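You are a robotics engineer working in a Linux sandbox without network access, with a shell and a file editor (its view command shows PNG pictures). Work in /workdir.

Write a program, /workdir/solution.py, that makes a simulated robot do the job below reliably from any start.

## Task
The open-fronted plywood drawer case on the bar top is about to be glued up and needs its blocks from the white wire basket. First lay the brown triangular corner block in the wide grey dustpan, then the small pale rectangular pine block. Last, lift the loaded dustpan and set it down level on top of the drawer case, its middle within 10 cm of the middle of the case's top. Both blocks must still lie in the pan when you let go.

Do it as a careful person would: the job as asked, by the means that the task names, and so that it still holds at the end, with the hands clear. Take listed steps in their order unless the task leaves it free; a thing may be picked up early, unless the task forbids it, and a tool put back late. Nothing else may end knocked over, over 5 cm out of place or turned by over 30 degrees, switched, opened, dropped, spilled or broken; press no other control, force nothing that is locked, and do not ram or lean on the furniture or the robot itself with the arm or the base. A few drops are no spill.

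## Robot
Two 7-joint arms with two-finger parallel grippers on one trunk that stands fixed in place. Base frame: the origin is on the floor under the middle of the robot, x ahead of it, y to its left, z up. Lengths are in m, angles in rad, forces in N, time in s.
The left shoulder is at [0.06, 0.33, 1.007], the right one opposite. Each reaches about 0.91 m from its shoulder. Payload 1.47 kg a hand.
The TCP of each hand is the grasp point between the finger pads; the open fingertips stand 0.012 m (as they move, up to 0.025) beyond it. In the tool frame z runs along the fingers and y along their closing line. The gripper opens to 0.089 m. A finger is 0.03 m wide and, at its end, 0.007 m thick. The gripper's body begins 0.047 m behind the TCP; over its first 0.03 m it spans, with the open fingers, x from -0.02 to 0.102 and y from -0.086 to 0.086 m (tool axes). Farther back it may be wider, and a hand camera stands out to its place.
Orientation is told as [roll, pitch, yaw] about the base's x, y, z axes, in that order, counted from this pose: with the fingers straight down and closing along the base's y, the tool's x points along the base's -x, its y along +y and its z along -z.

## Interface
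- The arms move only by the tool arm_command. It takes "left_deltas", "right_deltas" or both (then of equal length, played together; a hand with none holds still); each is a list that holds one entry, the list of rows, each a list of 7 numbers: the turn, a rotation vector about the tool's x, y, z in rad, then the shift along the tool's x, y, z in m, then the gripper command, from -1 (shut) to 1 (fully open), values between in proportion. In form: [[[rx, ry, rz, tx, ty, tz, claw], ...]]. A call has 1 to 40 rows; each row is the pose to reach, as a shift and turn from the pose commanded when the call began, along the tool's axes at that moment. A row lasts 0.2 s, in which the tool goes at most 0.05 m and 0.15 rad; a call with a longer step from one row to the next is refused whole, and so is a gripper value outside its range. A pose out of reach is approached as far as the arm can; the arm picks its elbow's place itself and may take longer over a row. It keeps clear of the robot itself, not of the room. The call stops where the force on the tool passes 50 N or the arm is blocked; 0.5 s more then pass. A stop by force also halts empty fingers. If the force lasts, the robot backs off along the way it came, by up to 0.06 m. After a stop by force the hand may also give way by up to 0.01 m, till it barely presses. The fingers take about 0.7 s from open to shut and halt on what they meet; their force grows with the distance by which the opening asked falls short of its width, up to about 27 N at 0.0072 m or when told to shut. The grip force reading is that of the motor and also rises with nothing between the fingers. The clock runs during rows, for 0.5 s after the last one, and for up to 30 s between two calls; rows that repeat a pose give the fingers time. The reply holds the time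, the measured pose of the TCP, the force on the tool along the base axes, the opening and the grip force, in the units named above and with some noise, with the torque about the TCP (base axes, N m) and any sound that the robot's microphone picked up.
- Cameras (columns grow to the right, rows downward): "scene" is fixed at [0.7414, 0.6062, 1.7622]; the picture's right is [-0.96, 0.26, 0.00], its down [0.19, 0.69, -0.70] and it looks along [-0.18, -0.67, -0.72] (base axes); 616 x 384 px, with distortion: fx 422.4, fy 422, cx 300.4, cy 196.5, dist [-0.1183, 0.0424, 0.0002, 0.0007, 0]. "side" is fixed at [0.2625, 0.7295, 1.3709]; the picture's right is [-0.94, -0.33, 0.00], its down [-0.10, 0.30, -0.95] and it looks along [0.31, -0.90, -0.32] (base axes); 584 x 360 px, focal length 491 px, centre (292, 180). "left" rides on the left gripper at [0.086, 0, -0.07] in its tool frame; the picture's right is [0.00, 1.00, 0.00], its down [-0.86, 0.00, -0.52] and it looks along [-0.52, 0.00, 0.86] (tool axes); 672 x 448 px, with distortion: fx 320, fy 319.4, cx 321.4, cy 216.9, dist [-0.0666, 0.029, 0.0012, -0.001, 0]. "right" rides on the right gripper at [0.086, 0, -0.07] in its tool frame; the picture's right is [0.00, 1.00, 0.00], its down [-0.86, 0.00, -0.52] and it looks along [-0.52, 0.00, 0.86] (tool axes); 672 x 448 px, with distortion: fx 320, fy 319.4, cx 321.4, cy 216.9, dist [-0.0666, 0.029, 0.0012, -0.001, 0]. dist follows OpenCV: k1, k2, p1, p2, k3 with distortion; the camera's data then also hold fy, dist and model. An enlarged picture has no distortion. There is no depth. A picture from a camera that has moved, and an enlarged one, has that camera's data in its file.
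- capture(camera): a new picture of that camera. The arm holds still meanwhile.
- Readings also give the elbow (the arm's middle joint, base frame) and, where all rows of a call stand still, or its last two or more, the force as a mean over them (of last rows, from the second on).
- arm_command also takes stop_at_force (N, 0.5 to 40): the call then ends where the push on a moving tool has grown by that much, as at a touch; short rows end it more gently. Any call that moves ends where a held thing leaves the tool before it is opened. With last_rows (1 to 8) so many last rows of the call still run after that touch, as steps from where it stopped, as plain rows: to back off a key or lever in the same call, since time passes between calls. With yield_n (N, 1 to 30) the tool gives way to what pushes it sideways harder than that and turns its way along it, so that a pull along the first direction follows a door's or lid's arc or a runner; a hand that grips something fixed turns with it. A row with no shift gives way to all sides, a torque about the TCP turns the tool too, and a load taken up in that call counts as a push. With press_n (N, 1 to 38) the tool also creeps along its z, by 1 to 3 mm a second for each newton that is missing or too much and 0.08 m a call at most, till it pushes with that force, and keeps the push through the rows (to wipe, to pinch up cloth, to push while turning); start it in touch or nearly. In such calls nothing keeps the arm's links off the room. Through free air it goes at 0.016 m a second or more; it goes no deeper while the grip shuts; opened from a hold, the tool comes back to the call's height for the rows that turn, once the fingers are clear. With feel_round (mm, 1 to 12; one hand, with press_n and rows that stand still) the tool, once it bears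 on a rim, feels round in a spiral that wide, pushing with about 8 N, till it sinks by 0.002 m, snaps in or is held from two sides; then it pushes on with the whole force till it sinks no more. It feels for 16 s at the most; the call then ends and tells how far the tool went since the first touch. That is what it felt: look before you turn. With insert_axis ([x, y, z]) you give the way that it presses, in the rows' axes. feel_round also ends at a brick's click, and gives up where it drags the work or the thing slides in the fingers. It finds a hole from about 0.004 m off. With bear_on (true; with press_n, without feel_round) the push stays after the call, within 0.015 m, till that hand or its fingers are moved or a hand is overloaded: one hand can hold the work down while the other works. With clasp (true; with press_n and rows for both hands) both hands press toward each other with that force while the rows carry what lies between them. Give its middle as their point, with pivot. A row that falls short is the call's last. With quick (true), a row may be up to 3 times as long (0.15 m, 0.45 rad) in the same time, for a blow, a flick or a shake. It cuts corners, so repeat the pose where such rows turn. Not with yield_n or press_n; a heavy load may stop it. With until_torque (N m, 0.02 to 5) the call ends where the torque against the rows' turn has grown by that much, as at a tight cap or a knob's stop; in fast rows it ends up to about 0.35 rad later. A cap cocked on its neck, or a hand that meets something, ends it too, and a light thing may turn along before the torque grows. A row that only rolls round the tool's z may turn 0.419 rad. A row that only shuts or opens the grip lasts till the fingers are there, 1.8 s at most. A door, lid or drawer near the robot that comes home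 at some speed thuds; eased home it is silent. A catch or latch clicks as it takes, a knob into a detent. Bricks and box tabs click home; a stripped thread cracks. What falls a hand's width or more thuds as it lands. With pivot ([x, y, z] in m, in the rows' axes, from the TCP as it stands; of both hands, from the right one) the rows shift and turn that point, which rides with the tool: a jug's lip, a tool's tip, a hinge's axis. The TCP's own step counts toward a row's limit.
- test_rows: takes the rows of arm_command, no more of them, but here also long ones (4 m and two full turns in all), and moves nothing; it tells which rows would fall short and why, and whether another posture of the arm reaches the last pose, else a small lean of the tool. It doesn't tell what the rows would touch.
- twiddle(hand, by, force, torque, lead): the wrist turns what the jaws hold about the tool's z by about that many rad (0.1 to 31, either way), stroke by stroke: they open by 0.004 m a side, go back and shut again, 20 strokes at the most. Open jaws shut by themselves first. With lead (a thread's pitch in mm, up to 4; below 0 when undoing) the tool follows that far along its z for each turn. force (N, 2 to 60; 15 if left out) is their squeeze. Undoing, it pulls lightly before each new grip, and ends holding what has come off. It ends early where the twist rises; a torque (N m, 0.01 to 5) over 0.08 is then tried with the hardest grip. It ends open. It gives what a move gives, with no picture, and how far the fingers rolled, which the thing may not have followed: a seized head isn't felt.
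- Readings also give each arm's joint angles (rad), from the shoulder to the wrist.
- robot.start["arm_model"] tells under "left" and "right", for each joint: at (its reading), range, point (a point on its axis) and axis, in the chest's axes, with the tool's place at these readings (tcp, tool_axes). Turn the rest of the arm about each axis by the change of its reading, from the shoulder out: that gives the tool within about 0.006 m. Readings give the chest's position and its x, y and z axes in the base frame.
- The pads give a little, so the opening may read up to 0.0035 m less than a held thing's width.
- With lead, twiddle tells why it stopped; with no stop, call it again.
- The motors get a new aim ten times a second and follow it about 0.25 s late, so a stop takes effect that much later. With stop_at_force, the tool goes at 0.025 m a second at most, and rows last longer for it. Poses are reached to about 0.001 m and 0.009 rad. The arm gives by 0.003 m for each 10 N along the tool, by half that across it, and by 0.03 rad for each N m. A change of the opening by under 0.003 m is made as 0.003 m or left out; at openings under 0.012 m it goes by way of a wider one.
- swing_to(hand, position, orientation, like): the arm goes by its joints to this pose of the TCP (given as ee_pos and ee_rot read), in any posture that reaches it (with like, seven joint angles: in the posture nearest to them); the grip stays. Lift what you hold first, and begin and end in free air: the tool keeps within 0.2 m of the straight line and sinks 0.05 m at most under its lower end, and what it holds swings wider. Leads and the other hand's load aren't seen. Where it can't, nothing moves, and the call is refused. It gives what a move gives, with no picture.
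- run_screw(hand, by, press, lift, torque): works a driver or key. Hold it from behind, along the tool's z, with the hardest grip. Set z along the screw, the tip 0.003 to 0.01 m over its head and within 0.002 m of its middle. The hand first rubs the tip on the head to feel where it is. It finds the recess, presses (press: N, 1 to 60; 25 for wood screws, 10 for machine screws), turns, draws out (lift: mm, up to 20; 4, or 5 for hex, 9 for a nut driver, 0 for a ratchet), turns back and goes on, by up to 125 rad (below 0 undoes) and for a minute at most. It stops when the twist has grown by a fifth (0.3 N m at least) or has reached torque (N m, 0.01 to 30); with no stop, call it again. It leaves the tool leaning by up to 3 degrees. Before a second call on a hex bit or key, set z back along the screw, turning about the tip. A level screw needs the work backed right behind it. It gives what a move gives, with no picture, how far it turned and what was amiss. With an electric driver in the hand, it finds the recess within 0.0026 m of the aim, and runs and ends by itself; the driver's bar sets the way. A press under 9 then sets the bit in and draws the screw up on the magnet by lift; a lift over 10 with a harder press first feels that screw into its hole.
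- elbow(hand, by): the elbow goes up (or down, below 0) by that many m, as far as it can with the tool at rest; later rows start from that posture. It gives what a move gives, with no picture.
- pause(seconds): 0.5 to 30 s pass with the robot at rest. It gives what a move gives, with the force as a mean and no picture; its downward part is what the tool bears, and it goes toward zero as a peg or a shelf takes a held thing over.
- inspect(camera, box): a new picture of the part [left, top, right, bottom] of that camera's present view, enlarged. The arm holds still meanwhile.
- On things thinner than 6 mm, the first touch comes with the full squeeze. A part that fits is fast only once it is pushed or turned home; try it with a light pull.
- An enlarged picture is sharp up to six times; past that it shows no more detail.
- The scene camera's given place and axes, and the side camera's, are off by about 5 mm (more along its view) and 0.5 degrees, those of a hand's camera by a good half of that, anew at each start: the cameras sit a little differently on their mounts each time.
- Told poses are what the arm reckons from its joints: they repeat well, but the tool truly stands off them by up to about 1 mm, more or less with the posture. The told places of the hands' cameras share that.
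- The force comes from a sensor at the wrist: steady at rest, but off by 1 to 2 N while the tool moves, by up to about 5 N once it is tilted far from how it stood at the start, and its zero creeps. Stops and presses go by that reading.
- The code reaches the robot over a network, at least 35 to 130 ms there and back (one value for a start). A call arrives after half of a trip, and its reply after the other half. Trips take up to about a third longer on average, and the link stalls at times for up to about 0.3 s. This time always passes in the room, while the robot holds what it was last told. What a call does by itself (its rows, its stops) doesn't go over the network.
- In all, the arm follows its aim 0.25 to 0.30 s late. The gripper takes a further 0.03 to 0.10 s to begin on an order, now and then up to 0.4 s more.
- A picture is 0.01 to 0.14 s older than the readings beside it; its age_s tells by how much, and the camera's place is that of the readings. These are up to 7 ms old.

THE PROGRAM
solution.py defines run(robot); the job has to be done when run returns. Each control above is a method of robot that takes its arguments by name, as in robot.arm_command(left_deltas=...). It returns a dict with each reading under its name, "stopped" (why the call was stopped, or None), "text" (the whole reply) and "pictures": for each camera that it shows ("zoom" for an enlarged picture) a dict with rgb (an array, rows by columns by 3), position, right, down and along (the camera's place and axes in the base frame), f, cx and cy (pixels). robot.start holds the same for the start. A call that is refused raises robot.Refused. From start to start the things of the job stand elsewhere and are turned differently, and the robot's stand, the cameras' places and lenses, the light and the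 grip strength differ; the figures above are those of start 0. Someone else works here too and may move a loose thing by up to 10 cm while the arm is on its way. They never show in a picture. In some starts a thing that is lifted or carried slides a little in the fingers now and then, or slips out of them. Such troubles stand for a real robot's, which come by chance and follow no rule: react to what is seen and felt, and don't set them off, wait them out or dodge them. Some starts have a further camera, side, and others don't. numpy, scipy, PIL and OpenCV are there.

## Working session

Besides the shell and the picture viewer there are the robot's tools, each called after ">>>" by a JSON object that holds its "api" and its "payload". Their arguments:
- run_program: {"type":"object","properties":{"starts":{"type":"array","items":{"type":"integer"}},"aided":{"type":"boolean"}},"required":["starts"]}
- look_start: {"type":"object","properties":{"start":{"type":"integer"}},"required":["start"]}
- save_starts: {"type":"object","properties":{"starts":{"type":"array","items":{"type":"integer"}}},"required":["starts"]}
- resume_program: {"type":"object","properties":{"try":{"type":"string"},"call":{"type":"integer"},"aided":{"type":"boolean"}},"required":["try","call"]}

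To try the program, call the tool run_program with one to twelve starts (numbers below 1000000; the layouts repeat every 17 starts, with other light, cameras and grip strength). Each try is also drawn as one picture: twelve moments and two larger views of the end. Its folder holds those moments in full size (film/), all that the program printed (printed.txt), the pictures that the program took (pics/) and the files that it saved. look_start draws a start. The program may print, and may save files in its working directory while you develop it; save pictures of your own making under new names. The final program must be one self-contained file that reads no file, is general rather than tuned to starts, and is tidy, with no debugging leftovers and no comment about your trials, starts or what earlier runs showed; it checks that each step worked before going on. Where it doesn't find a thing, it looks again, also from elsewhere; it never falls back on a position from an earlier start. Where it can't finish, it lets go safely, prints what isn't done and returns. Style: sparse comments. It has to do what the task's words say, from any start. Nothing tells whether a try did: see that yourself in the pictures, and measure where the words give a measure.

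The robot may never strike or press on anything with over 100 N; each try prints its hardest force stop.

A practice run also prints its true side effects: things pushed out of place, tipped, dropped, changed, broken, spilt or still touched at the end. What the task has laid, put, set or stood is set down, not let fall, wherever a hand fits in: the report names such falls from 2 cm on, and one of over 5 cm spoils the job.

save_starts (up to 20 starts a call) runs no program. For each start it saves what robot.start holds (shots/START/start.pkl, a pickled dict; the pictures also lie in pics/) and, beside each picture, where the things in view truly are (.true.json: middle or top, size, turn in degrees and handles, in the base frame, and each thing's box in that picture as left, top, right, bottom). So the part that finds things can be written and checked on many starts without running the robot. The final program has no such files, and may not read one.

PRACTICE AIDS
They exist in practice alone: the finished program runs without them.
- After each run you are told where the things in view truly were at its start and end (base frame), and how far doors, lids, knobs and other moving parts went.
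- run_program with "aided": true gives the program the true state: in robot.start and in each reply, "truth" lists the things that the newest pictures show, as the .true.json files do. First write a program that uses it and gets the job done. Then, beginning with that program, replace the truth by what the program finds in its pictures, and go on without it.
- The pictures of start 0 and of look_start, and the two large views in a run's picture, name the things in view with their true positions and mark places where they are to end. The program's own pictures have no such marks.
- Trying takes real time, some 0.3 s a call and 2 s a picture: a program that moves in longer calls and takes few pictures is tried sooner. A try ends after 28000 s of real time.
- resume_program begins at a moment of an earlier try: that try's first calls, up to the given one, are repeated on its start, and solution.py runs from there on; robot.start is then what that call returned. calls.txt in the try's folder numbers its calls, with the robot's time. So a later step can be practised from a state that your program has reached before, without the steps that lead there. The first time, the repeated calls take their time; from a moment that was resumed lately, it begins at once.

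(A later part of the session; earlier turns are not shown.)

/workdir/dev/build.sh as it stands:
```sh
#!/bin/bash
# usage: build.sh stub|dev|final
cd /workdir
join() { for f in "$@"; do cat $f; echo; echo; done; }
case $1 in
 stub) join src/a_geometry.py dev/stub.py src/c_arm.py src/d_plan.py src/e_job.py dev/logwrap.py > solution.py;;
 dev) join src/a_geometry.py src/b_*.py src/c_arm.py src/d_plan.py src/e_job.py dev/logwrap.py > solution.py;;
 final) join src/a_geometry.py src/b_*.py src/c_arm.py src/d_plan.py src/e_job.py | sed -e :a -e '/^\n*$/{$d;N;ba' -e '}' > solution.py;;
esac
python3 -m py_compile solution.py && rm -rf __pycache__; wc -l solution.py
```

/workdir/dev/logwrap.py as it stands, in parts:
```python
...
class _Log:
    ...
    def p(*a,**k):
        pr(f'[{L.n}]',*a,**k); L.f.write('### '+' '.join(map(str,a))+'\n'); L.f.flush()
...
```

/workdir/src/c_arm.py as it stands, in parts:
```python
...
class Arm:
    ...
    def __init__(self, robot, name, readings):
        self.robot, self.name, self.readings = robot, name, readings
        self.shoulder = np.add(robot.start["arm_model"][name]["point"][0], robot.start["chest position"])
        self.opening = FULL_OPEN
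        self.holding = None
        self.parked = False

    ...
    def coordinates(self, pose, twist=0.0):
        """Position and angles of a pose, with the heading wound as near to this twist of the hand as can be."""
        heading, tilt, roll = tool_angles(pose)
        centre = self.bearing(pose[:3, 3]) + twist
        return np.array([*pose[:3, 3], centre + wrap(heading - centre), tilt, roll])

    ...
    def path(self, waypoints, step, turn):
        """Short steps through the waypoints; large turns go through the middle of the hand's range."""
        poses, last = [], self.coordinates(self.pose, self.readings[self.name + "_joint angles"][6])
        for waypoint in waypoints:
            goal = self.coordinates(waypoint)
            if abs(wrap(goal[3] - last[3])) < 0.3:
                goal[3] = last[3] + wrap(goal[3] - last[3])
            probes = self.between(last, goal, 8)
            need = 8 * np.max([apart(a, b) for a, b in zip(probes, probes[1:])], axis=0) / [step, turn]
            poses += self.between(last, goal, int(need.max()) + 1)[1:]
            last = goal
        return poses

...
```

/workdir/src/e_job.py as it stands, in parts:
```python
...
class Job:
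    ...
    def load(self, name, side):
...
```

>>> {"api": "run_program", "payload": {"starts": [18,21,22,23,24,25,26,27,29,30,31,32], "aided": true}}

```text
start 18: the program ran to its end; ended at 19 s after 12 calls; force stops 0; side effects: none; picture: runs/011_start18/film.png
truly, at the start (base frame, m): corner block middle [0.4, -0.06, 0.92], turned -90.0 degrees; dustpan middle [0.417, -0.456, 0.927], turned -80.0 degrees; pine block middle [0.4, 0.08, 0.91], turned 0.0 degrees; plywood drawer case middle [0.815, -0.454, 0.965], turned -93.0 degrees; freezer basket middle [0.4, 0.01, 0.98], turned 0.0 degrees; tape hook middle [0.433, 0.238, 0.917], slid to -0.0 (shut 0.0, open 0.6); tape measure lock middle [0.48, 0.234, 0.917], slid to 0.0 (shut 0.0, open 0.013); heavy program button middle [0.25, -0.208, 0.815], slid to -0.0 (shut 0.0, open 0.002); normal program button middle [0.25, -0.232, 0.815], slid to -0.0 (shut 0.0, open 0.002); eco program button middle [0.25, -0.255, 0.815], slid to -0.0 (shut 0.0, open 0.002); tape measure middle [0.468, 0.281, 0.917], turned -90.0 degrees
truly, at the end (base frame, m): corner block middle [0.4, -0.06, 0.92], turned -90.0 degrees; dustpan middle [0.417, -0.456, 0.927], turned -80.0 degrees; pine block middle [0.4, 0.08, 0.91], turned 0.0 degrees; plywood drawer case middle [0.815, -0.454, 0.965], turned -93.0 degrees
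truly, parts that move: tape hook slides from 0 (shut) to 600 (open) mm: -0 at the start, -0 to -0 on the way, -0 at the end; tape measure lock slides from 0 (shut) to 13 (open) mm: 0 at the start, 0 to 0 on the way, 0 at the end; heavy program button slides from 0 (shut) to 2 (open) mm: -0 at the start, -0 to -0 on the way, -0 at the end; normal program button slides from 0 (shut) to 2 (open) mm: -0 at the start, -0 to -0 on the way, -0 at the end; eco program button slides from 0 (shut) to 2 (open) mm: -0 at the start, -0 to -0 on the way, -0 at the end
[3] Setback: the right arm did not arrive (out of reach)
[4] Setback: the right arm did not arrive (out of reach)
[5] Setback: the right arm did not arrive (out of reach)
[6] Setback: the right arm did not arrive (out of reach)
[7] Setback: the right arm did not arrive (out of reach)
[8] Setback: the right arm did not arrive (out of reach)
[9] Setback: the right arm did not arrive (out of reach)
[10] Setback: the right arm did not arrive (out of reach)
[11] Setback: the right arm did not arrive (out of reach)
[12] Setback: the right arm did not arrive (out of reach)
[12] Not done.

start 21: the program ran to its end; ended at 21 s after 12 calls; force stops 0; side effects: none; picture: runs/011_start21/film.png
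truly, at the start (base frame, m): corner block middle [0.45, 0.49, 0.92], turned -90.0 degrees; dustpan middle [0.426, 0.069, 0.927], turned -2.0 degrees; pine block middle [0.45, 0.63, 0.91], turned 0.0 degrees; plywood drawer case middle [0.825, 0.171, 0.965], turned 94.0 degrees; dishwasher start button middle [0.3, 0.08, 0.819], slid to -0.0 (shut 0.0, open 0.002); cancel button middle [0.3, 0.175, 0.815], slid to -0.0 (shut 0.0, open 0.002); rinse program button middle [0.3, 0.224, 0.815], slid to -0.0 (shut 0.0, open 0.002)
truly, at the end (base frame, m): corner block middle [0.45, 0.49, 0.92], turned -90.0 degrees; dustpan middle [0.426, 0.069, 0.927], turned -2.0 degrees; pine block middle [0.45, 0.63, 0.91], turned 0.0 degrees; plywood drawer case middle [0.825, 0.171, 0.965], turned 94.0 degrees; long spirit level middle [0.388, -0.428, 0.91], turned -172.0 degrees
truly, parts that move: dishwasher start button slides from 0 (shut) to 2 (open) mm: -0 at the start, -0 to -0 on the way, -0 at the end; cancel button slides from 0 (shut) to 2 (open) mm: -0 at the start, -0 to -0 on the way, -0 at the end; rinse program button slides from 0 (shut) to 2 (open) mm: -0 at the start, -0 to -0 on the way, -0 at the end
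[3] Setback: the right arm did not arrive (out of reach)
[4] Setback: the right arm did not arrive (out of reach)
[5] Setback: the right arm did not arrive (out of reach)
[6] Setback: the right arm did not arrive (out of reach)
[7] Setback: the right arm did not arrive (out of reach)
[8] Setback: the right arm did not arrive (out of reach)
[9] Setback: the right arm did not arrive (out of reach)
[10] Setback: the right arm did not arrive (out of reach)
[11] Setback: the right arm did not arrive (out of reach)
[12] Setback: the right arm did not arrive (out of reach)
[12] Not done.

start 22: the program ran to its end; ended at 19 s after 12 calls; force stops 0; side effects: none; picture: runs/011_start22/film.png
truly, at the start (base frame, m): corner block middle [0.488, 0.235, 0.92], turned -93.0 degrees; dustpan middle [0.507, -0.092, 0.927], turned -83.0 degrees; pine block middle [0.494, 0.374, 0.91], turned -4.0 degrees; plywood drawer case middle [0.861, -0.077, 0.965], turned -92.0 degrees; freezer basket middle [0.488, 0.304, 0.98], turned -4.0 degrees; dishwasher start button middle [0.35, -0.17, 0.819], slid to -0.0 (shut 0.0, open 0.002)
truly, at the end (base frame, m): corner block middle [0.488, 0.235, 0.92], turned -93.0 degrees; dustpan middle [0.507, -0.092, 0.927], turned -83.0 degrees; pine block middle [0.494, 0.374, 0.91], turned -4.0 degrees; plywood drawer case middle [0.861, -0.077, 0.965], turned -92.0 degrees
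truly, parts that move: dishwasher start button slides from 0 (shut) to 2 (open) mm: -0 at the start, -0 to -0 on the way, -0 at the end
[3] Setback: the right arm did not arrive (out of reach)
[4] Setback: the right arm did not arrive (out of reach)
[5] Setback: the right arm did not arrive (out of reach)
[6] Setback: the right arm did not arrive (out of reach)
[7] Setback: the right arm did not arrive (out of reach)
[8] Setback: the right arm did not arrive (out of reach)
[9] Setback: the right arm did not arrive (out of reach)
[10] Setback: the right arm did not arrive (out of reach)
[11] Setback: the right arm did not arrive (out of reach)
[12] Setback: the right arm did not arrive (out of reach)
[12] Not done.

start 23: the program ran to its end; ended at 18 s after 12 calls; force stops 0; side effects: none; picture: runs/011_start23/film.png
truly, at the start (base frame, m): corner block middle [0.497, 0.141, 0.92], turned -88.0 degrees; dustpan middle [0.48, -0.192, 0.927], turned 100.0 degrees; pine block middle [0.49, 0.281, 0.91], turned 2.0 degrees; plywood drawer case middle [0.875, -0.197, 0.965], turned -96.0 degrees; freezer basket middle [0.492, 0.211, 0.98], turned 3.0 degrees; dishwasher start button middle [0.35, -0.27, 0.819], slid to -0.0 (shut 0.0, open 0.002); cancel button middle [0.35, -0.175, 0.815], slid to -0.0 (shut 0.0, open 0.002)
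truly, at the end (base frame, m): corner block middle [0.497, 0.141, 0.92], turned -88.0 degrees; dustpan middle [0.48, -0.192, 0.927], turned 100.0 degrees; pine block middle [0.49, 0.281, 0.91], turned 2.0 degrees; plywood drawer case middle [0.875, -0.197, 0.965], turned -96.0 degrees
truly, parts that move: dishwasher start button slides from 0 (shut) to 2 (open) mm: -0 at the start, -0 to -0 on the way, -0 at the end; cancel button slides from 0 (shut) to 2 (open) mm: -0 at the start, -0 to -0 on the way, -0 at the end
[3] Setback: the right arm did not arrive (out of reach)
[4] Setback: the right arm did not arrive (out of reach)
[5] Setback: the right arm did not arrive (out of reach)
[6] Setback: the right arm did not arrive (out of reach)
[7] Setback: the right arm did not arrive (out of reach)
[8] Setback: the right arm did not arrive (out of reach)
[9] Setback: the right arm did not arrive (out of reach)
[10] Setback: the right arm did not arrive (out of reach)
[11] Setback: the right arm did not arrive (out of reach)
[12] Setback: the right arm did not arrive (out of reach)
[12] Not done.

start 24: the program ran to its end; ended at 18 s after 12 calls; force stops 0; side effects: none; picture: runs/011_start24/film.png
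truly, at the start (base frame, m): corner block middle [0.495, 0.187, 0.92], turned -90.0 degrees; dustpan middle [0.473, -0.267, 0.927], turned 77.0 degrees; pine block middle [0.487, 0.327, 0.91], turned 1.0 degrees; plywood drawer case middle [0.841, -0.181, 0.965], turned 69.0 degrees; freezer basket middle [0.489, 0.257, 0.98], turned 1.0 degrees; dishwasher start button middle [0.35, -0.22, 0.819], slid to -0.0 (shut 0.0, open 0.002)
truly, at the end (base frame, m): corner block middle [0.495, 0.187, 0.92], turned -90.0 degrees; dustpan middle [0.473, -0.267, 0.927], turned 77.0 degrees; pine block middle [0.487, 0.327, 0.91], turned 1.0 degrees; plywood drawer case middle [0.841, -0.181, 0.965], turned 69.0 degrees; started nail middle [0.706, -0.193, 1.035], slid to 0.02 (shut 0.0, open 0.02)
truly, parts that move: dishwasher start button slides from 0 (shut) to 2 (open) mm: -0 at the start, -0 to -0 on the way, -0 at the end; started nail slides from 0 (shut) to 20 (open) mm: 20 at the start, 20 to 20 on the way, 20 at the end
[3] Setback: the right arm did not arrive (out of reach)
[4] Setback: the right arm did not arrive (out of reach)
[5] Setback: the right arm did not arrive (out of reach)
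[6] Setback: the right arm did not arrive (out of reach)
[7] Setback: the right arm did not arrive (out of reach)
[8] Setback: the right arm did not arrive (out of reach)
[9] Setback: the right arm did not arrive (out of reach)
[10] Setback: the right arm did not arrive (out of reach)
[11] Setback: the right arm did not arrive (out of reach)
[12] Setback: the right arm did not arrive (out of reach)
[12] Not done.

start 25: the program ran to its end; ended at 18 s after 12 calls; force stops 0; side effects: none; picture: runs/011_start25/film.png
truly, at the start (base frame, m): corner block middle [0.491, 0.189, 0.92], turned -91.0 degrees; dustpan middle [0.52, -0.278, 0.927], turned 90.0 degrees; pine block middle [0.485, 0.33, 0.91], turned 0.0 degrees; plywood drawer case middle [0.853, -0.067, 0.965], turned 87.0 degrees; freezer basket middle [0.486, 0.26, 0.98], turned 0.0 degrees; dishwasher start button middle [0.35, -0.22, 0.819], slid to -0.0 (shut 0.0, open 0.002)
truly, at the end (base frame, m): corner block middle [0.491, 0.189, 0.92], turned -91.0 degrees; dustpan middle [0.52, -0.278, 0.927], turned 90.0 degrees; pine block middle [0.485, 0.33, 0.91], turned 0.0 degrees; plywood drawer case middle [0.853, -0.067, 0.965], turned 87.0 degrees
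truly, parts that move: dishwasher start button slides from 0 (shut) to 2 (open) mm: -0 at the start, -0 to -0 on the way, -0 at the end
[3] Setback: the right arm did not arrive (out of reach)
[4] Setback: the right arm did not arrive (out of reach)
[5] Setback: the right arm did not arrive (out of reach)
[6] Setback: the right arm did not arrive (out of reach)
[7] Setback: the right arm did not arrive (out of reach)
[8] Setback: the right arm did not arrive (out of reach)
[9] Setback: the right arm did not arrive (out of reach)
[10] Setback: the right arm did not arrive (out of reach)
[11] Setback: the right arm did not arrive (out of reach)
[12] Setback: the right arm did not arrive (out of reach)
[12] Not done.

start 26: the program ran to its end; ended at 19 s after 12 calls; force stops 0; side effects: none; picture: runs/011_start26/film.png
truly, at the start (base frame, m): corner block middle [0.55, 0.14, 0.92], turned -90.0 degrees; dustpan middle [0.55, -0.211, 0.927], turned -174.0 degrees; pine block middle [0.55, 0.28, 0.91], turned 0.0 degrees; plywood drawer case middle [0.885, -0.18, 0.965], turned -88.0 degrees; dishwasher start button middle [0.4, -0.27, 0.819], slid to -0.0 (shut 0.0, open 0.002); rinse program button middle [0.4, -0.126, 0.815], slid to -0.0 (shut 0.0, open 0.002); freezer basket middle [0.55, 0.21, 0.98], turned 0.0 degrees
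truly, at the end (base frame, m): corner block middle [0.55, 0.14, 0.92], turned -90.0 degrees; dustpan middle [0.55, -0.211, 0.927], turned -174.0 degrees; pine block middle [0.55, 0.28, 0.91], turned 0.0 degrees; plywood drawer case middle [0.885, -0.18, 0.965], turned -88.0 degrees
truly, parts that move: dishwasher start button slides from 0 (shut) to 2 (open) mm: -0 at the start, -0 to -0 on the way, -0 at the end; rinse program button slides from 0 (shut) to 2 (open) mm: -0 at the start, -0 to -0 on the way, -0 at the end
[3] Setback: the right arm did not arrive (out of reach)
[4] Setback: the right arm did not arrive (out of reach)
[5] Setback: the right arm did not arrive (out of reach)
[6] Setback: the right arm did not arrive (out of reach)
[7] Setback: the right arm did not arrive (out of reach)
[8] Setback: the right arm did not arrive (out of reach)
[9] Setback: the right arm did not arrive (out of reach)
[10] Setback: the right arm did not arrive (out of reach)
[11] Setback: the right arm did not arrive (out of reach)
[12] Setback: the right arm did not arrive (out of reach)
[12] Not done.

start 27: the program ran to its end; ended at 18 s after 12 calls; force stops 0; side effects: none; picture: runs/011_start27/film.png
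truly, at the start (base frame, m): corner block middle [0.55, 0.09, 0.92], turned -90.0 degrees; dustpan middle [0.57, -0.378, 0.927], turned 90.0 degrees; pine block middle [0.55, 0.23, 0.91], turned 0.0 degrees; plywood drawer case middle [0.903, -0.253, 0.965], turned -102.0 degrees; freezer basket middle [0.55, 0.16, 0.98], turned 0.0 degrees
truly, at the end (base frame, m): corner block middle [0.55, 0.09, 0.92], turned -90.0 degrees; dustpan middle [0.57, -0.378, 0.927], turned 90.0 degrees; pine block middle [0.55, 0.23, 0.91], turned 0.0 degrees; plywood drawer case middle [0.903, -0.253, 0.965], turned -102.0 degrees
[3] Setback: the right arm did not arrive (out of reach)
[4] Setback: the right arm did not arrive (out of reach)
[5] Setback: the right arm did not arrive (out of reach)
[6] Setback: the right arm did not arrive (out of reach)
[7] Setback: the right arm did not arrive (out of reach)
[8] Setback: the right arm did not arrive (out of reach)
[9] Setback: the right arm did not arrive (out of reach)
[10] Setback: the right arm did not arrive (out of reach)
[11] Setback: the right arm did not arrive (out of reach)
[12] Setback: the right arm did not arrive (out of reach)
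[12] Not done.

start 29: the program ran to its end; ended at 22 s after 12 calls; force stops 0; side effects: none; picture: runs/011_start29/film.png
truly, at the start (base frame, m): corner block middle [0.45, 0.49, 0.92], turned -90.0 degrees; dustpan middle [0.434, -0.012, 0.927], turned 7.0 degrees; pine block middle [0.45, 0.63, 0.91], turned 0.0 degrees; plywood drawer case middle [0.835, 0.243, 0.965], turned 94.0 degrees; freezer basket middle [0.45, 0.56, 0.98], turned 0.0 degrees; dishwasher start button middle [0.3, 0.08, 0.819], slid to -0.0 (shut 0.0, open 0.002); heavy program button middle [0.3, 0.342, 0.815], slid to -0.0 (shut 0.0, open 0.002); normal program button middle [0.3, 0.318, 0.815], slid to -0.0 (shut 0.0, open 0.002); eco program button middle [0.3, 0.295, 0.815], slid to -0.0 (shut 0.0, open 0.002); cancel button middle [0.3, 0.175, 0.815], slid to -0.0 (shut 0.0, open 0.002); glass program button middle [0.3, 0.271, 0.815], slid to -0.0 (shut 0.0, open 0.002); rapid program button middle [0.3, 0.248, 0.815], slid to -0.0 (shut 0.0, open 0.002); rinse program button middle [0.3, 0.224, 0.815], slid to -0.0 (shut 0.0, open 0.002)
truly, at the end (base frame, m): corner block middle [0.45, 0.49, 0.92], turned -90.0 degrees; dustpan middle [0.434, -0.012, 0.927], turned 7.0 degrees; pine block middle [0.45, 0.63, 0.91], turned 0.0 degrees; plywood drawer case middle [0.835, 0.243, 0.965], turned 94.0 degrees; long spirit level middle [0.388, -0.428, 0.91], turned -172.0 degrees
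truly, parts that move: dishwasher start button slides from 0 (shut) to 2 (open) mm: -0 at the start, -0 to -0 on the way, -0 at the end; heavy program button slides from 0 (shut) to 2 (open) mm: -0 at the start, -0 to -0 on the way, -0 at the end; normal program button slides from 0 (shut) to 2 (open) mm: -0 at the start, -0 to -0 on the way, -0 at the end; eco program button slides from 0 (shut) to 2 (open) mm: -0 at the start, -0 to -0 on the way, -0 at the end; cancel button slides from 0 (shut) to 2 (open) mm: -0 at the start, -0 to -0 on the way, -0 at the end; glass program button slides from 0 (shut) to 2 (open) mm: -0 at the start, -0 to -0 on the way, -0 at the end; rapid program button slides from 0 (shut) to 2 (open) mm: -0 at the start, -0 to -0 on the way, -0 at the end; rinse program button slides from 0 (shut) to 2 (open) mm: -0 at the start, -0 to -0 on the way, -0 at the end
[3] Setback: the right arm did not arrive (out of reach)
[4] Setback: the right arm did not arrive (out of reach)
[5] Setback: the right arm did not arrive (out of reach)
[6] Setback: the right arm did not arrive (out of reach)
[7] Setback: the right arm did not arrive (out of reach)
[8] Setback: the right arm did not arrive (out of reach)
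[9] Setback: the right arm did not arrive (out of reach)
[10] Setback: the right arm did not arrive (out of reach)
[11] Setback: the right arm did not arrive (out of reach)
[12] Setback: the right arm did not arrive (out of reach)
[12] Not done.

start 30: the program ran to its end; ended at 18 s after 12 calls; force stops 0; side effects: none; picture: runs/011_start30/film.png
truly, at the start (base frame, m): corner block middle [0.55, 0.14, 0.92], turned -90.0 degrees; dustpan middle [0.498, -0.305, 0.927], turned 94.0 degrees; pine block middle [0.55, 0.28, 0.91], turned 0.0 degrees; plywood drawer case middle [0.896, -0.217, 0.965], turned -108.0 degrees; freezer basket middle [0.55, 0.21, 0.98], turned 0.0 degrees; cancel button middle [0.4, -0.175, 0.815], slid to -0.0 (shut 0.0, open 0.002)
truly, at the end (base frame, m): corner block middle [0.55, 0.14, 0.92], turned -90.0 degrees; dustpan middle [0.498, -0.305, 0.927], turned 94.0 degrees; pine block middle [0.55, 0.28, 0.91], turned 0.0 degrees; plywood drawer case middle [0.896, -0.217, 0.965], turned -108.0 degrees
truly, parts that move: cancel button slides from 0 (shut) to 2 (open) mm: -0 at the start, -0 to -0 on the way, -0 at the end
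[3] Setback: the right arm did not arrive (out of reach)
[4] Setback: the right arm did not arrive (out of reach)
[5] Setback: the right arm did not arrive (out of reach)
[6] Setback: the right arm did not arrive (out of reach)
[7] Setback: the right arm did not arrive (out of reach)
[8] Setback: the right arm did not arrive (out of reach)
[9] Setback: the right arm did not arrive (out of reach)
[10] Setback: the right arm did not arrive (out of reach)
[11] Setback: the right arm did not arrive (out of reach)
[12] Setback: the right arm did not arrive (out of reach)
[12] Not done.

start 31: the program ran to its end; ended at 19 s after 12 calls; force stops 0; side effects: none; picture: runs/011_start31/film.png
truly, at the start (base frame, m): corner block middle [0.55, 0.19, 0.92], turned -90.0 degrees; dustpan middle [0.533, -0.248, 0.927], turned -65.0 degrees; pine block middle [0.55, 0.33, 0.91], turned 0.0 degrees; plywood drawer case middle [0.888, -0.223, 0.965], turned 95.0 degrees; dishwasher start button middle [0.4, -0.22, 0.819], slid to -0.0 (shut 0.0, open 0.002); freezer basket middle [0.55, 0.26, 0.98], turned 0.0 degrees; cancel button middle [0.4, -0.125, 0.815], slid to -0.0 (shut 0.0, open 0.002)
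truly, at the end (base frame, m): corner block middle [0.55, 0.19, 0.92], turned -90.0 degrees; dustpan middle [0.533, -0.248, 0.927], turned -65.0 degrees; pine block middle [0.55, 0.33, 0.91], turned 0.0 degrees; plywood drawer case middle [0.888, -0.223, 0.965], turned 95.0 degrees
truly, parts that move: dishwasher start button slides from 0 (shut) to 2 (open) mm: -0 at the start, -0 to -0 on the way, -0 at the end; cancel button slides from 0 (shut) to 2 (open) mm: -0 at the start, -0 to -0 on the way, -0 at the end
[3] Setback: the right arm did not arrive (out of reach)
[4] Setback: the right arm did not arrive (out of reach)
[5] Setback: the right arm did not arrive (out of reach)
[6] Setback: the right arm did not arrive (out of reach)
[7] Setback: the right arm did not arrive (out of reach)
[8] Setback: the right arm did not arrive (out of reach)
[9] Setback: the right arm did not arrive (out of reach)
[10] Setback: the right arm did not arrive (out of reach)
[11] Setback: the right arm did not arrive (out of reach)
[12] Setback: the right arm did not arrive (out of reach)
[12] Not done.

start 32: the program ran to its end; ended at 19 s after 12 calls; force stops 0; side effects: none; picture: runs/011_start32/film.png
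truly, at the start (base frame, m): corner block middle [0.4, -0.06, 0.92], turned -90.0 degrees; dustpan middle [0.413, -0.47, 0.927], turned 7.0 degrees; pine block middle [0.4, 0.08, 0.91], turned 0.0 degrees; plywood drawer case middle [0.798, -0.34, 0.965], turned -98.0 degrees; freezer basket middle [0.4, 0.01, 0.98], turned 0.0 degrees; cancel button middle [0.25, -0.375, 0.815], slid to -0.0 (shut 0.0, open 0.002); dishwasher start button middle [0.25, -0.47, 0.819], slid to -0.0 (shut 0.0, open 0.002); tape hook middle [0.433, 0.238, 0.917], slid to -0.0 (shut 0.0, open 0.6); rinse program button middle [0.25, -0.326, 0.815], slid to -0.0 (shut 0.0, open 0.002); rapid program button middle [0.25, -0.302, 0.815], slid to -0.0 (shut 0.0, open 0.002); glass program button middle [0.25, -0.278, 0.815], slid to -0.0 (shut 0.0, open 0.002); tape measure lock middle [0.48, 0.234, 0.917], slid to 0.0 (shut 0.0, open 0.013)
truly, at the end (base frame, m): corner block middle [0.4, -0.06, 0.92], turned -90.0 degrees; dustpan middle [0.413, -0.47, 0.927], turned 7.0 degrees; pine block middle [0.4, 0.08, 0.91], turned 0.0 degrees; plywood drawer case middle [0.798, -0.34, 0.965], turned -98.0 degrees
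truly, parts that move: cancel button slides from 0 (shut) to 2 (open) mm: -0 at the start, -0 to -0 on the way, -0 at the end; dishwasher start button slides from 0 (shut) to 2 (open) mm: -0 at the start, -0 to -0 on the way, -0 at the end; tape hook slides from 0 (shut) to 600 (open) mm: -0 at the start, -0 to -0 on the way, -0 at the end; rinse program button slides from 0 (shut) to 2 (open) mm: -0 at the start, -0 to -0 on the way, -0 at the end; rapid program button slides from 0 (shut) to 2 (open) mm: -0 at the start, -0 to -0 on the way, -0 at the end; glass program button slides from 0 (shut) to 2 (open) mm: -0 at the start, -0 to -0 on the way, -0 at the end; tape measure lock slides from 0 (shut) to 13 (open) mm: 0 at the start, 0 to 0 on the way, 0 at the end
[3] Setback: the right arm did not arrive (out of reach)
[4] Setback: the right arm did not arrive (out of reach)
[5] Setback: the right arm did not arrive (out of reach)
[6] Setback: the right arm did not arrive (out of reach)
[7] Setback: the right arm did not arrive (out of reach)
[8] Setback: the right arm did not arrive (out of reach)
[9] Setback: the right arm did not arrive (out of reach)
[10] Setback: the right arm did not arrive (out of reach)
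[11] Setback: the right arm did not arrive (out of reach)
[12] Setback: the right arm did not arrive (out of reach)
[12] Not done.
```

```bash
cd /workdir; for s in 18 21 24; do head -5 runs/011_start$s/log.txt | grep -v '###' | cut -c1-400; done; head -3 runs/010_start2/log.txt | cut -c1-300
```

```text
1 arm_command left n23 sfNone t5.3 p[0.4115, 0.4737, 1.3917] r[  0.  58. 133.] q[0.0, -0.3, -0.8, 1.3, 0.9, 1.8, -1.3] gap0.0888 gf0.0 F[0.8, -0.4, 0.0] T[0.07, 0.06, -0.01]  
2 arm_command left n3 sfNone t6.5 p[0.4194, 0.5207, 1.4106] r[ -0.  63. 146.] q[-0.0, -0.3, -0.8, 1.4, 0.9, 1.6, -1.2] gap0.0888 gf0.0 F[-0.2, -0.1, 0.0] T[0.04, 0.0, 0.05]  
3 arm_command right n23 sfNone t8.8 p[0.2597, -0.3639, 1.3202] r[ 0. 13. 43.] q[1.8, -0.7, -0.6, 1.1, -0.5, 2.7, -3.0] gap0.0888 gf0.0 F[0.0, 0.0, 0.2] T[0.0, -0.01, 0.01]   |right hand out of reach, approached as far as the arm can: row 8 (row 8: the arm would meet the robot's body; short by 0.003 m and 0.052 rad)
4 arm_command right n23 sfNone t9.9 p[0.2596, -0.3635, 1.3205] r[ 0. 13. 43.] q[1.8, -0.7, -0.6, 1.1, -0.5, 2.7, -3.0] gap0.0888 gf0.1 F[-0.2, 0.0, 0.1] T[0.0, -0.03, 0.01]   |right hand out of reach, approached as far as the arm can: row 2 (row 2: the arm would meet the robot's body; short by 0.009 m and 0.122 rad)
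1 arm_command left n23 sfNone t5.2 p[0.4049, 0.5029, 1.4009] r[ -0.  58. 133.] q[0.8, -0.6, -1.0, 1.3, 0.3, 1.7, -1.0] gap0.0889 gf0.1 F[-0.5, -0.4, 0.3] T[0.05, -0.07, 0.1]  
2 arm_command left n3 sfNone t6.5 p[0.4198, 0.5198, 1.4095] r[  1.  63. 147.] q[0.6, -0.7, -0.9, 1.5, 0.3, 1.4, -0.9] gap0.0889 gf0.1 F[0.0, -0.5, 0.0] T[0.0, -0.07, 0.05]  
3 arm_command right n23 sfNone t11.0 p[0.3528, -0.1629, 1.2651] r[ 0. 20. 69.] q[2.9, -0.7, -1.0, 0.9, -0.9, 2.7, -3.1] gap0.0889 gf0.1 F[0.0, 0.1, -0.4] T[-0.03, 0.01, -0.02]   |right hand out of reach, approached as far as the arm can: row 12 (row 12: the arm would meet the robot's body; short by 0.007 m and 0.052 rad)
4 arm_command right n23 sfNone t12.0 p[0.3524, -0.1627, 1.265] r[-0. 20. 69.] q[2.9, -0.7, -1.0, 1.0, -0.9, 2.7, -3.1] gap0.0889 gf0.1 F[0.1, -0.3, 0.0] T[0.04, 0.02, -0.04]   |right hand out of reach, approached as far as the arm can: row 2 (row 2: the arm would meet the robot's body; short by 0.017 m and 0.122 rad)
1 arm_command left n23 sfNone t5.2 p[0.4114, 0.483, 1.3982] r[  0.  58. 133.] q[-0.1, -0.2, -0.7, 1.3, 1.0, 1.9, -1.3] gap0.0887 gf0.0 F[0.6, -0.7, 0.0] T[0.05, 0.05, 0.02]  
2 arm_command left n3 sfNone t6.5 p[0.4195, 0.5206, 1.4102] r[  0.  63. 146.] q[-0.2, -0.3, -0.7, 1.4, 0.9, 1.7, -1.2] gap0.0887 gf0.1 F[0.5, -0.3, -0.1] T[0.01, 0.01, 0.0]  
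3 arm_command right n23 sfNone t8.8 p[0.4317, -0.3633, 1.261] r[ 0. 11. 37.] q[2.4, -0.9, -0.8, 1.0, -1.2, 2.7, -3.1] gap0.0887 gf0.1 F[-0.1, 0.0, -0.4] T[0.01, 0.0, 0.01]   |right hand out of reach, approached as far as the arm can: row 8 (row 8: the arm would meet the robot's body; short by 0.01 m and 0.157 rad)
4 arm_command right n23 sfNone t9.8 p[0.4317, -0.3634, 1.2609] r[ 0. 11. 38.] q[2.4, -0.9, -0.8, 1.0, -1.2, 2.7, -3.1] gap0.0887 gf0.1 F[-0.1, 0.0, -0.3] T[0.0, -0.01, 0.0]   |right hand out of reach, approached as far as the arm can: row 2 (row 2: joint 7 at its end (1 is at the shoulder); short by 0.008 m and 0.122 rad)
1 arm_command left n23 sfNone t5.3 p[0.4138, 0.4931, 1.3497] r[  0.  52. 139.] gap0.0889 gf0.0 F[1.8, -0.2, -1.4] T[-0.11, 0.01, -0.09]   |left joints allow a turn about the tool's z of: [2.967, -4.363]
2 arm_command left n3 sfNone t6.5 p[0.4187, 0.5208, 1.3601] r[ -0.  58. 151.] gap0.0889 gf0.1 F[1.2, 0.0, -1.4] T[-0.1, -0.09, -0.06]   |left joints allow a turn about the tool's z of: [2.967, -4.189]
3 arm_command right n23 sfNone t11.7 p[0.3915, -0.4604, 1.3232] r[  0.  39. 143.] gap0.0889 gf0.1 F[-0.4, -0.3, -1.0] T[-0.01, -0.14, 0.03]   |right joints allow a turn about the tool's z of: [3.491, -3.84]
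```

```bash
cd /workdir; python3 - <<'EOF'
import pickle, numpy as np
for s in [0,2,3,5,6,16]:
    st=pickle.load(open(f'shots/{s}/start.pkl','rb'))
    for h in ('left','right'):
        m=st['arm_model'][h]; p=st[h+'_ee_pos']; sh=np.add(m['point'][0],st['chest position']); b=np.arctan2(p[1]-sh[1],p[0]-sh[0])
        print(s,h,np.round(m['axis'][6],2),np.round(m['tool_axes'],1).tolist(),m['at'][6],round((np.pi-b+np.pi)%(2*np.pi)-np.pi,2))
EOF
```

```text
0 left [-0.  0.  1.] [[-1.0, 0.0, -0.0], [0.0, 1.0, -0.0], [0.0, -0.0, -1.0]] -2.4946 -2.5
0 right [ 0.  0. -1.] [[-1.0, -0.0, -0.0], [-0.0, 1.0, 0.0], [0.0, 0.0, -1.0]] -2.36963 2.82
2 left [-0.  0.  1.] [[-1.0, -0.0, -0.0], [-0.0, 1.0, -0.0], [0.0, -0.0, -1.0]] -2.41239 -2.71
2 right [ 0. -0. -1.] [[-1.0, 0.0, -0.0], [0.0, 1.0, -0.0], [0.0, -0.0, -1.0]] 2.65622 -3.14
3 left [-0.  0.  1.] [[-1.0, -0.0, -0.0], [-0.0, 1.0, 0.0], [0.0, 0.0, -1.0]] 2.54521 3.11
3 right [ 0. -0. -1.] [[-1.0, -0.0, -0.0], [-0.0, 1.0, -0.0], [0.0, -0.0, -1.0]] -2.40838 2.41
5 left [-0.  0.  1.] [[-1.0, -0.0, -0.0], [-0.0, 1.0, -0.0], [0.0, -0.0, -1.0]] -2.45131 -2.42
5 right [-0. -0. -1.] [[-1.0, 0.0, 0.0], [0.0, 1.0, -0.0], [-0.0, -0.0, -1.0]] 2.57122 -3.14
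6 left [0. 0. 1.] [[-1.0, -0.0, 0.0], [-0.0, 1.0, -0.0], [-0.0, -0.0, -1.0]] -2.36859 -2.36
6 right [ 0. -0. -1.] [[-1.0, 0.0, 0.0], [0.0, 1.0, -0.0], [0.0, -0.0, -1.0]] -2.63423 -3.14
16 left [-0.  0.  1.] [[-1.0, -0.0, -0.0], [-0.0, 1.0, -0.0], [0.0, -0.0, -1.0]] -2.50647 -2.59
16 right [-0. -0. -1.] [[-1.0, -0.0, 0.0], [-0.0, 1.0, -0.0], [-0.0, -0.0, -1.0]] 2.70648 3.14
```

```bash
cd /workdir; python3 - <<'EOF'
p='/workdir/src/c_arm.py'; s=open(p).read()
s=s.replace('''        self.shoulder = np.add(robot.start["arm_model"][name]["point"][0], robot.start["chest position"])
''','''        model = robot.start["arm_model"][name]
        self.shoulder = np.add(model["point"][0], robot.start["chest position"])
        self.winding = -np.sign(np.dot(model["axis"][6], model["tool_axes"][2]))
''')
s=s.replace('''self.coordinates(self.pose, self.readings[self.name + "_joint angles"][6])''','''self.coordinates(self.pose, self.winding * self.readings[self.name + "_joint angles"][6])''')
open(p,'w').write(s)
EOF
dev/build.sh stub
```

```text
765 solution.py
```

>>> {"api": "run_program", "payload": {"starts": [22,18], "aided": true}}

```text
start 22: the program ran to its end; ended at 110 s after 64 calls; force stops 0; side effects: none; picture: runs/012_start22/film.png
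truly, at the start (base frame, m): corner block middle [0.488, 0.235, 0.92], turned -93.0 degrees; dustpan middle [0.507, -0.092, 0.927], turned -83.0 degrees; pine block middle [0.494, 0.374, 0.91], turned -4.0 degrees; plywood drawer case middle [0.861, -0.077, 0.965], turned -92.0 degrees; freezer basket middle [0.488, 0.304, 0.98], turned -4.0 degrees; dishwasher start button middle [0.35, -0.17, 0.819], slid to -0.0 (shut 0.0, open 0.002)
truly, at the end (base frame, m): corner block middle [0.46, 0.297, 0.92], turned -95.0 degrees; dustpan middle [0.47, -0.052, 0.927], turned -8.0 degrees; pine block middle [0.494, 0.374, 0.91], turned -4.0 degrees; plywood drawer case middle [0.861, -0.077, 0.965], turned -92.0 degrees
truly, parts that move: dishwasher start button slides from 0 (shut) to 2 (open) mm: -0 at the start, -0 to -0 on the way, -0 at the end; dishwasher door turns from 0 (shut) to 88 (open) degrees: 0 at the start, 0 to 0 on the way, 0 at the end; tape hook slides from 0 (shut) to 600 (open) mm: -0 at the start, -0 to -0 on the way, -0 at the end; tape measure lock slides from 0 (shut) to 13 (open) mm: 0 at the start, 0 to 0 on the way, 0 at the end
[39] Setback: the corner block has moved
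[43] Setback: the pan is out of reach
[46] Setback: the pan is out of reach
[49] Setback: the pan is out of reach
[52] Setback: the pan is out of reach
[55] Setback: the pan is out of reach
[58] Setback: the pan is out of reach
[61] Setback: the pan is out of reach
[64] Setback: the pan is out of reach
[64] Not done.

start 18: the program ran to its end; ended at 112 s after 61 calls; force stops 0; side effects: none; picture: runs/012_start18/film.png
truly, at the start (base frame, m): corner block middle [0.4, -0.06, 0.92], turned -90.0 degrees; dustpan middle [0.417, -0.456, 0.927], turned -80.0 degrees; pine block middle [0.4, 0.08, 0.91], turned 0.0 degrees; plywood drawer case middle [0.815, -0.454, 0.965], turned -93.0 degrees; freezer basket middle [0.4, 0.01, 0.98], turned 0.0 degrees; tape hook middle [0.433, 0.238, 0.917], slid to -0.0 (shut 0.0, open 0.6); tape measure lock middle [0.48, 0.234, 0.917], slid to 0.0 (shut 0.0, open 0.013); heavy program button middle [0.25, -0.208, 0.815], slid to -0.0 (shut 0.0, open 0.002); normal program button middle [0.25, -0.232, 0.815], slid to -0.0 (shut 0.0, open 0.002); eco program button middle [0.25, -0.255, 0.815], slid to -0.0 (shut 0.0, open 0.002); tape measure middle [0.468, 0.281, 0.917], turned -90.0 degrees
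truly, at the end (base frame, m): corner block middle [0.357, -0.518, 0.918], turned 175.0 degrees; dustpan middle [0.417, -0.456, 0.927], turned -80.0 degrees; pine block middle [0.412, 0.122, 0.91], turned -2.0 degrees; plywood drawer case middle [0.815, -0.454, 0.965], turned -93.0 degrees
truly, parts that move: tape hook slides from 0 (shut) to 600 (open) mm: -0 at the start, -0 to -0 on the way, -0 at the end; tape measure lock slides from 0 (shut) to 13 (open) mm: 0 at the start, 0 to 0 on the way, 0 at the end; heavy program button slides from 0 (shut) to 2 (open) mm: -0 at the start, -0 to -0 on the way, -0 at the end; normal program button slides from 0 (shut) to 2 (open) mm: -0 at the start, -0 to -0 on the way, -0 at the end; eco program button slides from 0 (shut) to 2 (open) mm: -0 at the start, -0 to -0 on the way, -0 at the end; started screw slides from 0 (shut) to 16 (open) mm: 0.1 at the start, 0.1 to 0.1 on the way, 0.1 at the end; short bar clamp trigger turns from 0 (shut) to 24 (open) degrees: -0 at the start, -0 to -0 on the way, -0 at the end; short bar clamp release button slides from 0 (shut) to 3 (open) mm: -0 at the start, -0 to -0 on the way, -0 at the end
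[12] Setback: the corner block has moved
[40] Setback: the pan is out of reach
[43] Setback: the pan is out of reach
[46] Setback: the pan is out of reach
[49] Setback: the pan is out of reach
[52] Setback: the pan is out of reach
[55] Setback: the pan is out of reach
[58] Setback: the pan is out of reach
[61] Setback: the pan is out of reach
[61] Not done.
```

```bash
cd /workdir; cat > dev/lg.sh <<'EOF'
#!/bin/bash
# lg.sh run from to : compact log
awk -v a=$2 -v b=$3 '/^[0-9]+ /{n=$1} n>=a&&n<=b' /workdir/runs/$1/log.txt | sed -e 's/arm_command //; s/sfNone //; s/ q\[[^]]*\]//; s/  */ /g; s/, /,/g' | grep -v '^[0-9]* capture [a-z]*$' | cut -c1-${4:-170}
EOF
chmod +x dev/lg.sh; dev/lg.sh 012_start22 33 40; echo; dev/lg.sh 012_start18 4 40
```

```text
35 left n17 t52.8 p[0.4637,0.2611,1.1121] r[ -0. -5. -138.] gap0.0888 gf0.0 F[-0.1,0.0,0.4] T[-0.01,0.0,0.0] 
37 left n1 t53.9 p[0.4649,0.2609,1.112] r[ 0. -5. -138.] gap0.0888 gf0.2 F[-0.2,0.1,0.2] T[-0.02,-0.02,0.01] 
38 left n26 sf5 t59.7 p[0.4646,0.2625,0.9845] r[ 0. -5. -138.] gap0.0888 gf0.0 F[-0.1,-0.5,0.5] T[0.09,-0.01,0.01] 
 ~ corner block [0.46,0.297,0.92] yaw -95.0 tilt 0 z [0.901,0.939]
### Setback: the corner block has moved
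40 left n21 t64.8 p[0.4201,0.517,1.4117] r[ -0. 63. 146.] gap0.0888 gf0.0 F[0.6,-0.4,0.4] T[0.06,0.09,0.0] 

4 right n3 t13.3 p[0.4195,-0.5207,1.4104] r[ -1. 63. -146.] gap0.0888 gf0.0 F[-0.2,0.2,-0.1] T[-0.02,-0.01,-0.04] 
8 right n16 t18.6 p[0.3779,-0.0349,1.1118] r[ 0. -10. -135.] gap0.0888 gf0.1 F[-0.2,-0.2,0.1] T[0.02,-0.02,0.01] 
10 right n1 t19.7 p[0.3752,-0.0351,1.1116] r[ 0. -10. -135.] gap0.0888 gf0.0 F[-0.3,0.3,0.2] T[-0.03,-0.05,0.02] 
11 right n26 sf5 t25.6 p[0.3743,-0.0345,0.9862] r[ -0. -10. -135.] gap0.0888 gf0.0 F[-0.1,0.3,0.2] T[-0.04,-0.01,0.01] 
 ~ corner block [0.384,0.004,0.92] yaw -89.0 tilt 0 z [0.901,0.939]
### Setback: the corner block has moved
13 right n20 t30.6 p[0.4205,-0.5174,1.4123] r[ 1. 63. -144.] gap0.0888 gf0.1 F[0.2,0.6,-0.1] T[-0.03,0.01,-0.06] 
17 right n18 t36.3 p[0.361,0.029,1.113] r[ -0. -20. -134.] gap0.0888 gf0.0 F[0.0,-0.3,-0.1] T[0.05,0.0,0.0] 
19 right n1 t37.3 p[0.3587,0.0286,1.1123] r[ -0. -20. -134.] gap0.0888 gf0.1 F[-0.3,-0.1,0.2] T[0.02,-0.05,0.02] 
20 right n25 sf5 t43.0 p[0.3589,0.0282,0.9874] r[ -0. -20. -134.] gap0.0888 gf0.1 F[-0.1,-0.1,0.2] T[0.03,-0.02,0.0] 
22 right n1 t44.0 p[0.3589,0.0282,0.9874] r[ -0. -20. -134.] gap0.0888 gf0.0 F[-0.2,0.1,0.1] T[0.0,-0.03,0.01] 
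23 right n13 sf5 t47.3 p[0.3581,0.0288,0.9272] r[ 0. -20. -134.] gap0.0888 gf0.0 F[0.0,0.1,0.1] T[0.0,-0.01,0.01] 
24 right n1 t49.1 p[0.3584,0.0287,0.9269] r[ 0. -20. -134.] gap0.0707 gf28.0 F[-0.1,0.2,0.0] T[-0.03,-0.02,0.01] 
25 right n3 t50.4 p[0.358,0.0284,0.947] r[ 0. -20. -134.] gap0.0707 gf27.8 F[-0.2,0.1,-1.0] T[-0.02,-0.02,0.01] 
 ~ corner block [0.383,0.004,0.94] yaw -89.0 tilt 0 z [0.921,0.959]
26 right n7 t52.4 p[0.3586,0.0298,1.112] r[ 0. -20. -134.] gap0.0707 gf27.4 F[-0.4,0.8,-1.3] T[-0.07,-0.02,0.03] 
 ~ corner block [0.384,0.005,1.105] yaw -89.0 tilt 0 z [1.086,1.124]
27 right n17 t56.7 p[0.3815,-0.4955,1.1237] r[ -0. -20. 130.] gap0.0707 gf27.5 F[-0.2,0.2,-0.9] T[-0.01,-0.04,0.0] |the right upper arm leant on something,up to 6 N
 ~ corner block [0.354,-0.518,1.117] yaw 175.0 tilt 0 z [1.097,1.136]
30 right n6 t58.9 p[0.3832,-0.4947,1.0138] r[ 0. -20. 130.] gap0.0707 gf27.5 F[0.0,0.2,-1.0] T[-0.01,-0.01,0.0] |the right upper arm leant on something,up to 11 N
 ~ corner block [0.356,-0.517,1.007] yaw 175.0 tilt 0 z [0.987,1.026]
 ~ pine block [0.404,0.096,0.91] yaw 1.0 tilt 0 z [0.901,0.92]
33 right n1 t60.0 p[0.3842,-0.4937,0.9946] r[ 0. -20. 130.] gap0.0707 gf27.3 F[-0.3,0.3,-1.0] T[-0.02,-0.05,-0.01] |the right upper arm leant on something,up to 4 N
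 ~ corner block [0.357,-0.516,0.988] yaw 175.0 tilt 0 z [0.968,1.007]
 ~ pine block [0.406,0.1,0.91] yaw 1.0 tilt 0 z [0.901,0.92]
34 right n18 sf3 t64.0 p[0.3839,-0.4951,0.925] r[ 0. -20. 130.] gap0.0707 gf27.3 F[-0.3,0.1,-1.0] T[0.0,-0.05,-0.01] stopped in row 17 (right hand): the force on the tool
 ~ corner block [0.357,-0.518,0.918] yaw 175.0 tilt 0 z [0.899,0.937]
 ~ pine block [0.412,0.122,0.91] yaw -2.0 tilt 0 z [0.901,0.92]
35 right n1 t65.1 p[0.3838,-0.4953,0.9251] r[ 0. -20. 130.] gap0.0888 gf0.1 F[-0.2,0.0,-0.1] T[0.01,-0.03,-0.01] 
36 right n5 t66.7 p[0.3838,-0.4949,1.005] r[ 0. -20. 130.] gap0.0888 gf0.1 F[-0.1,0.2,-0.3] T[-0.01,-0.01,0.0] 
37 right n23 t72.0 p[0.4193,-0.5207,1.4106] r[ 0. 63. -146.] gap0.0888 gf0.1 F[-0.4,0.2,-0.1] T[0.0,-0.03,-0.06] 
### Setback: the pan is out of reach
```

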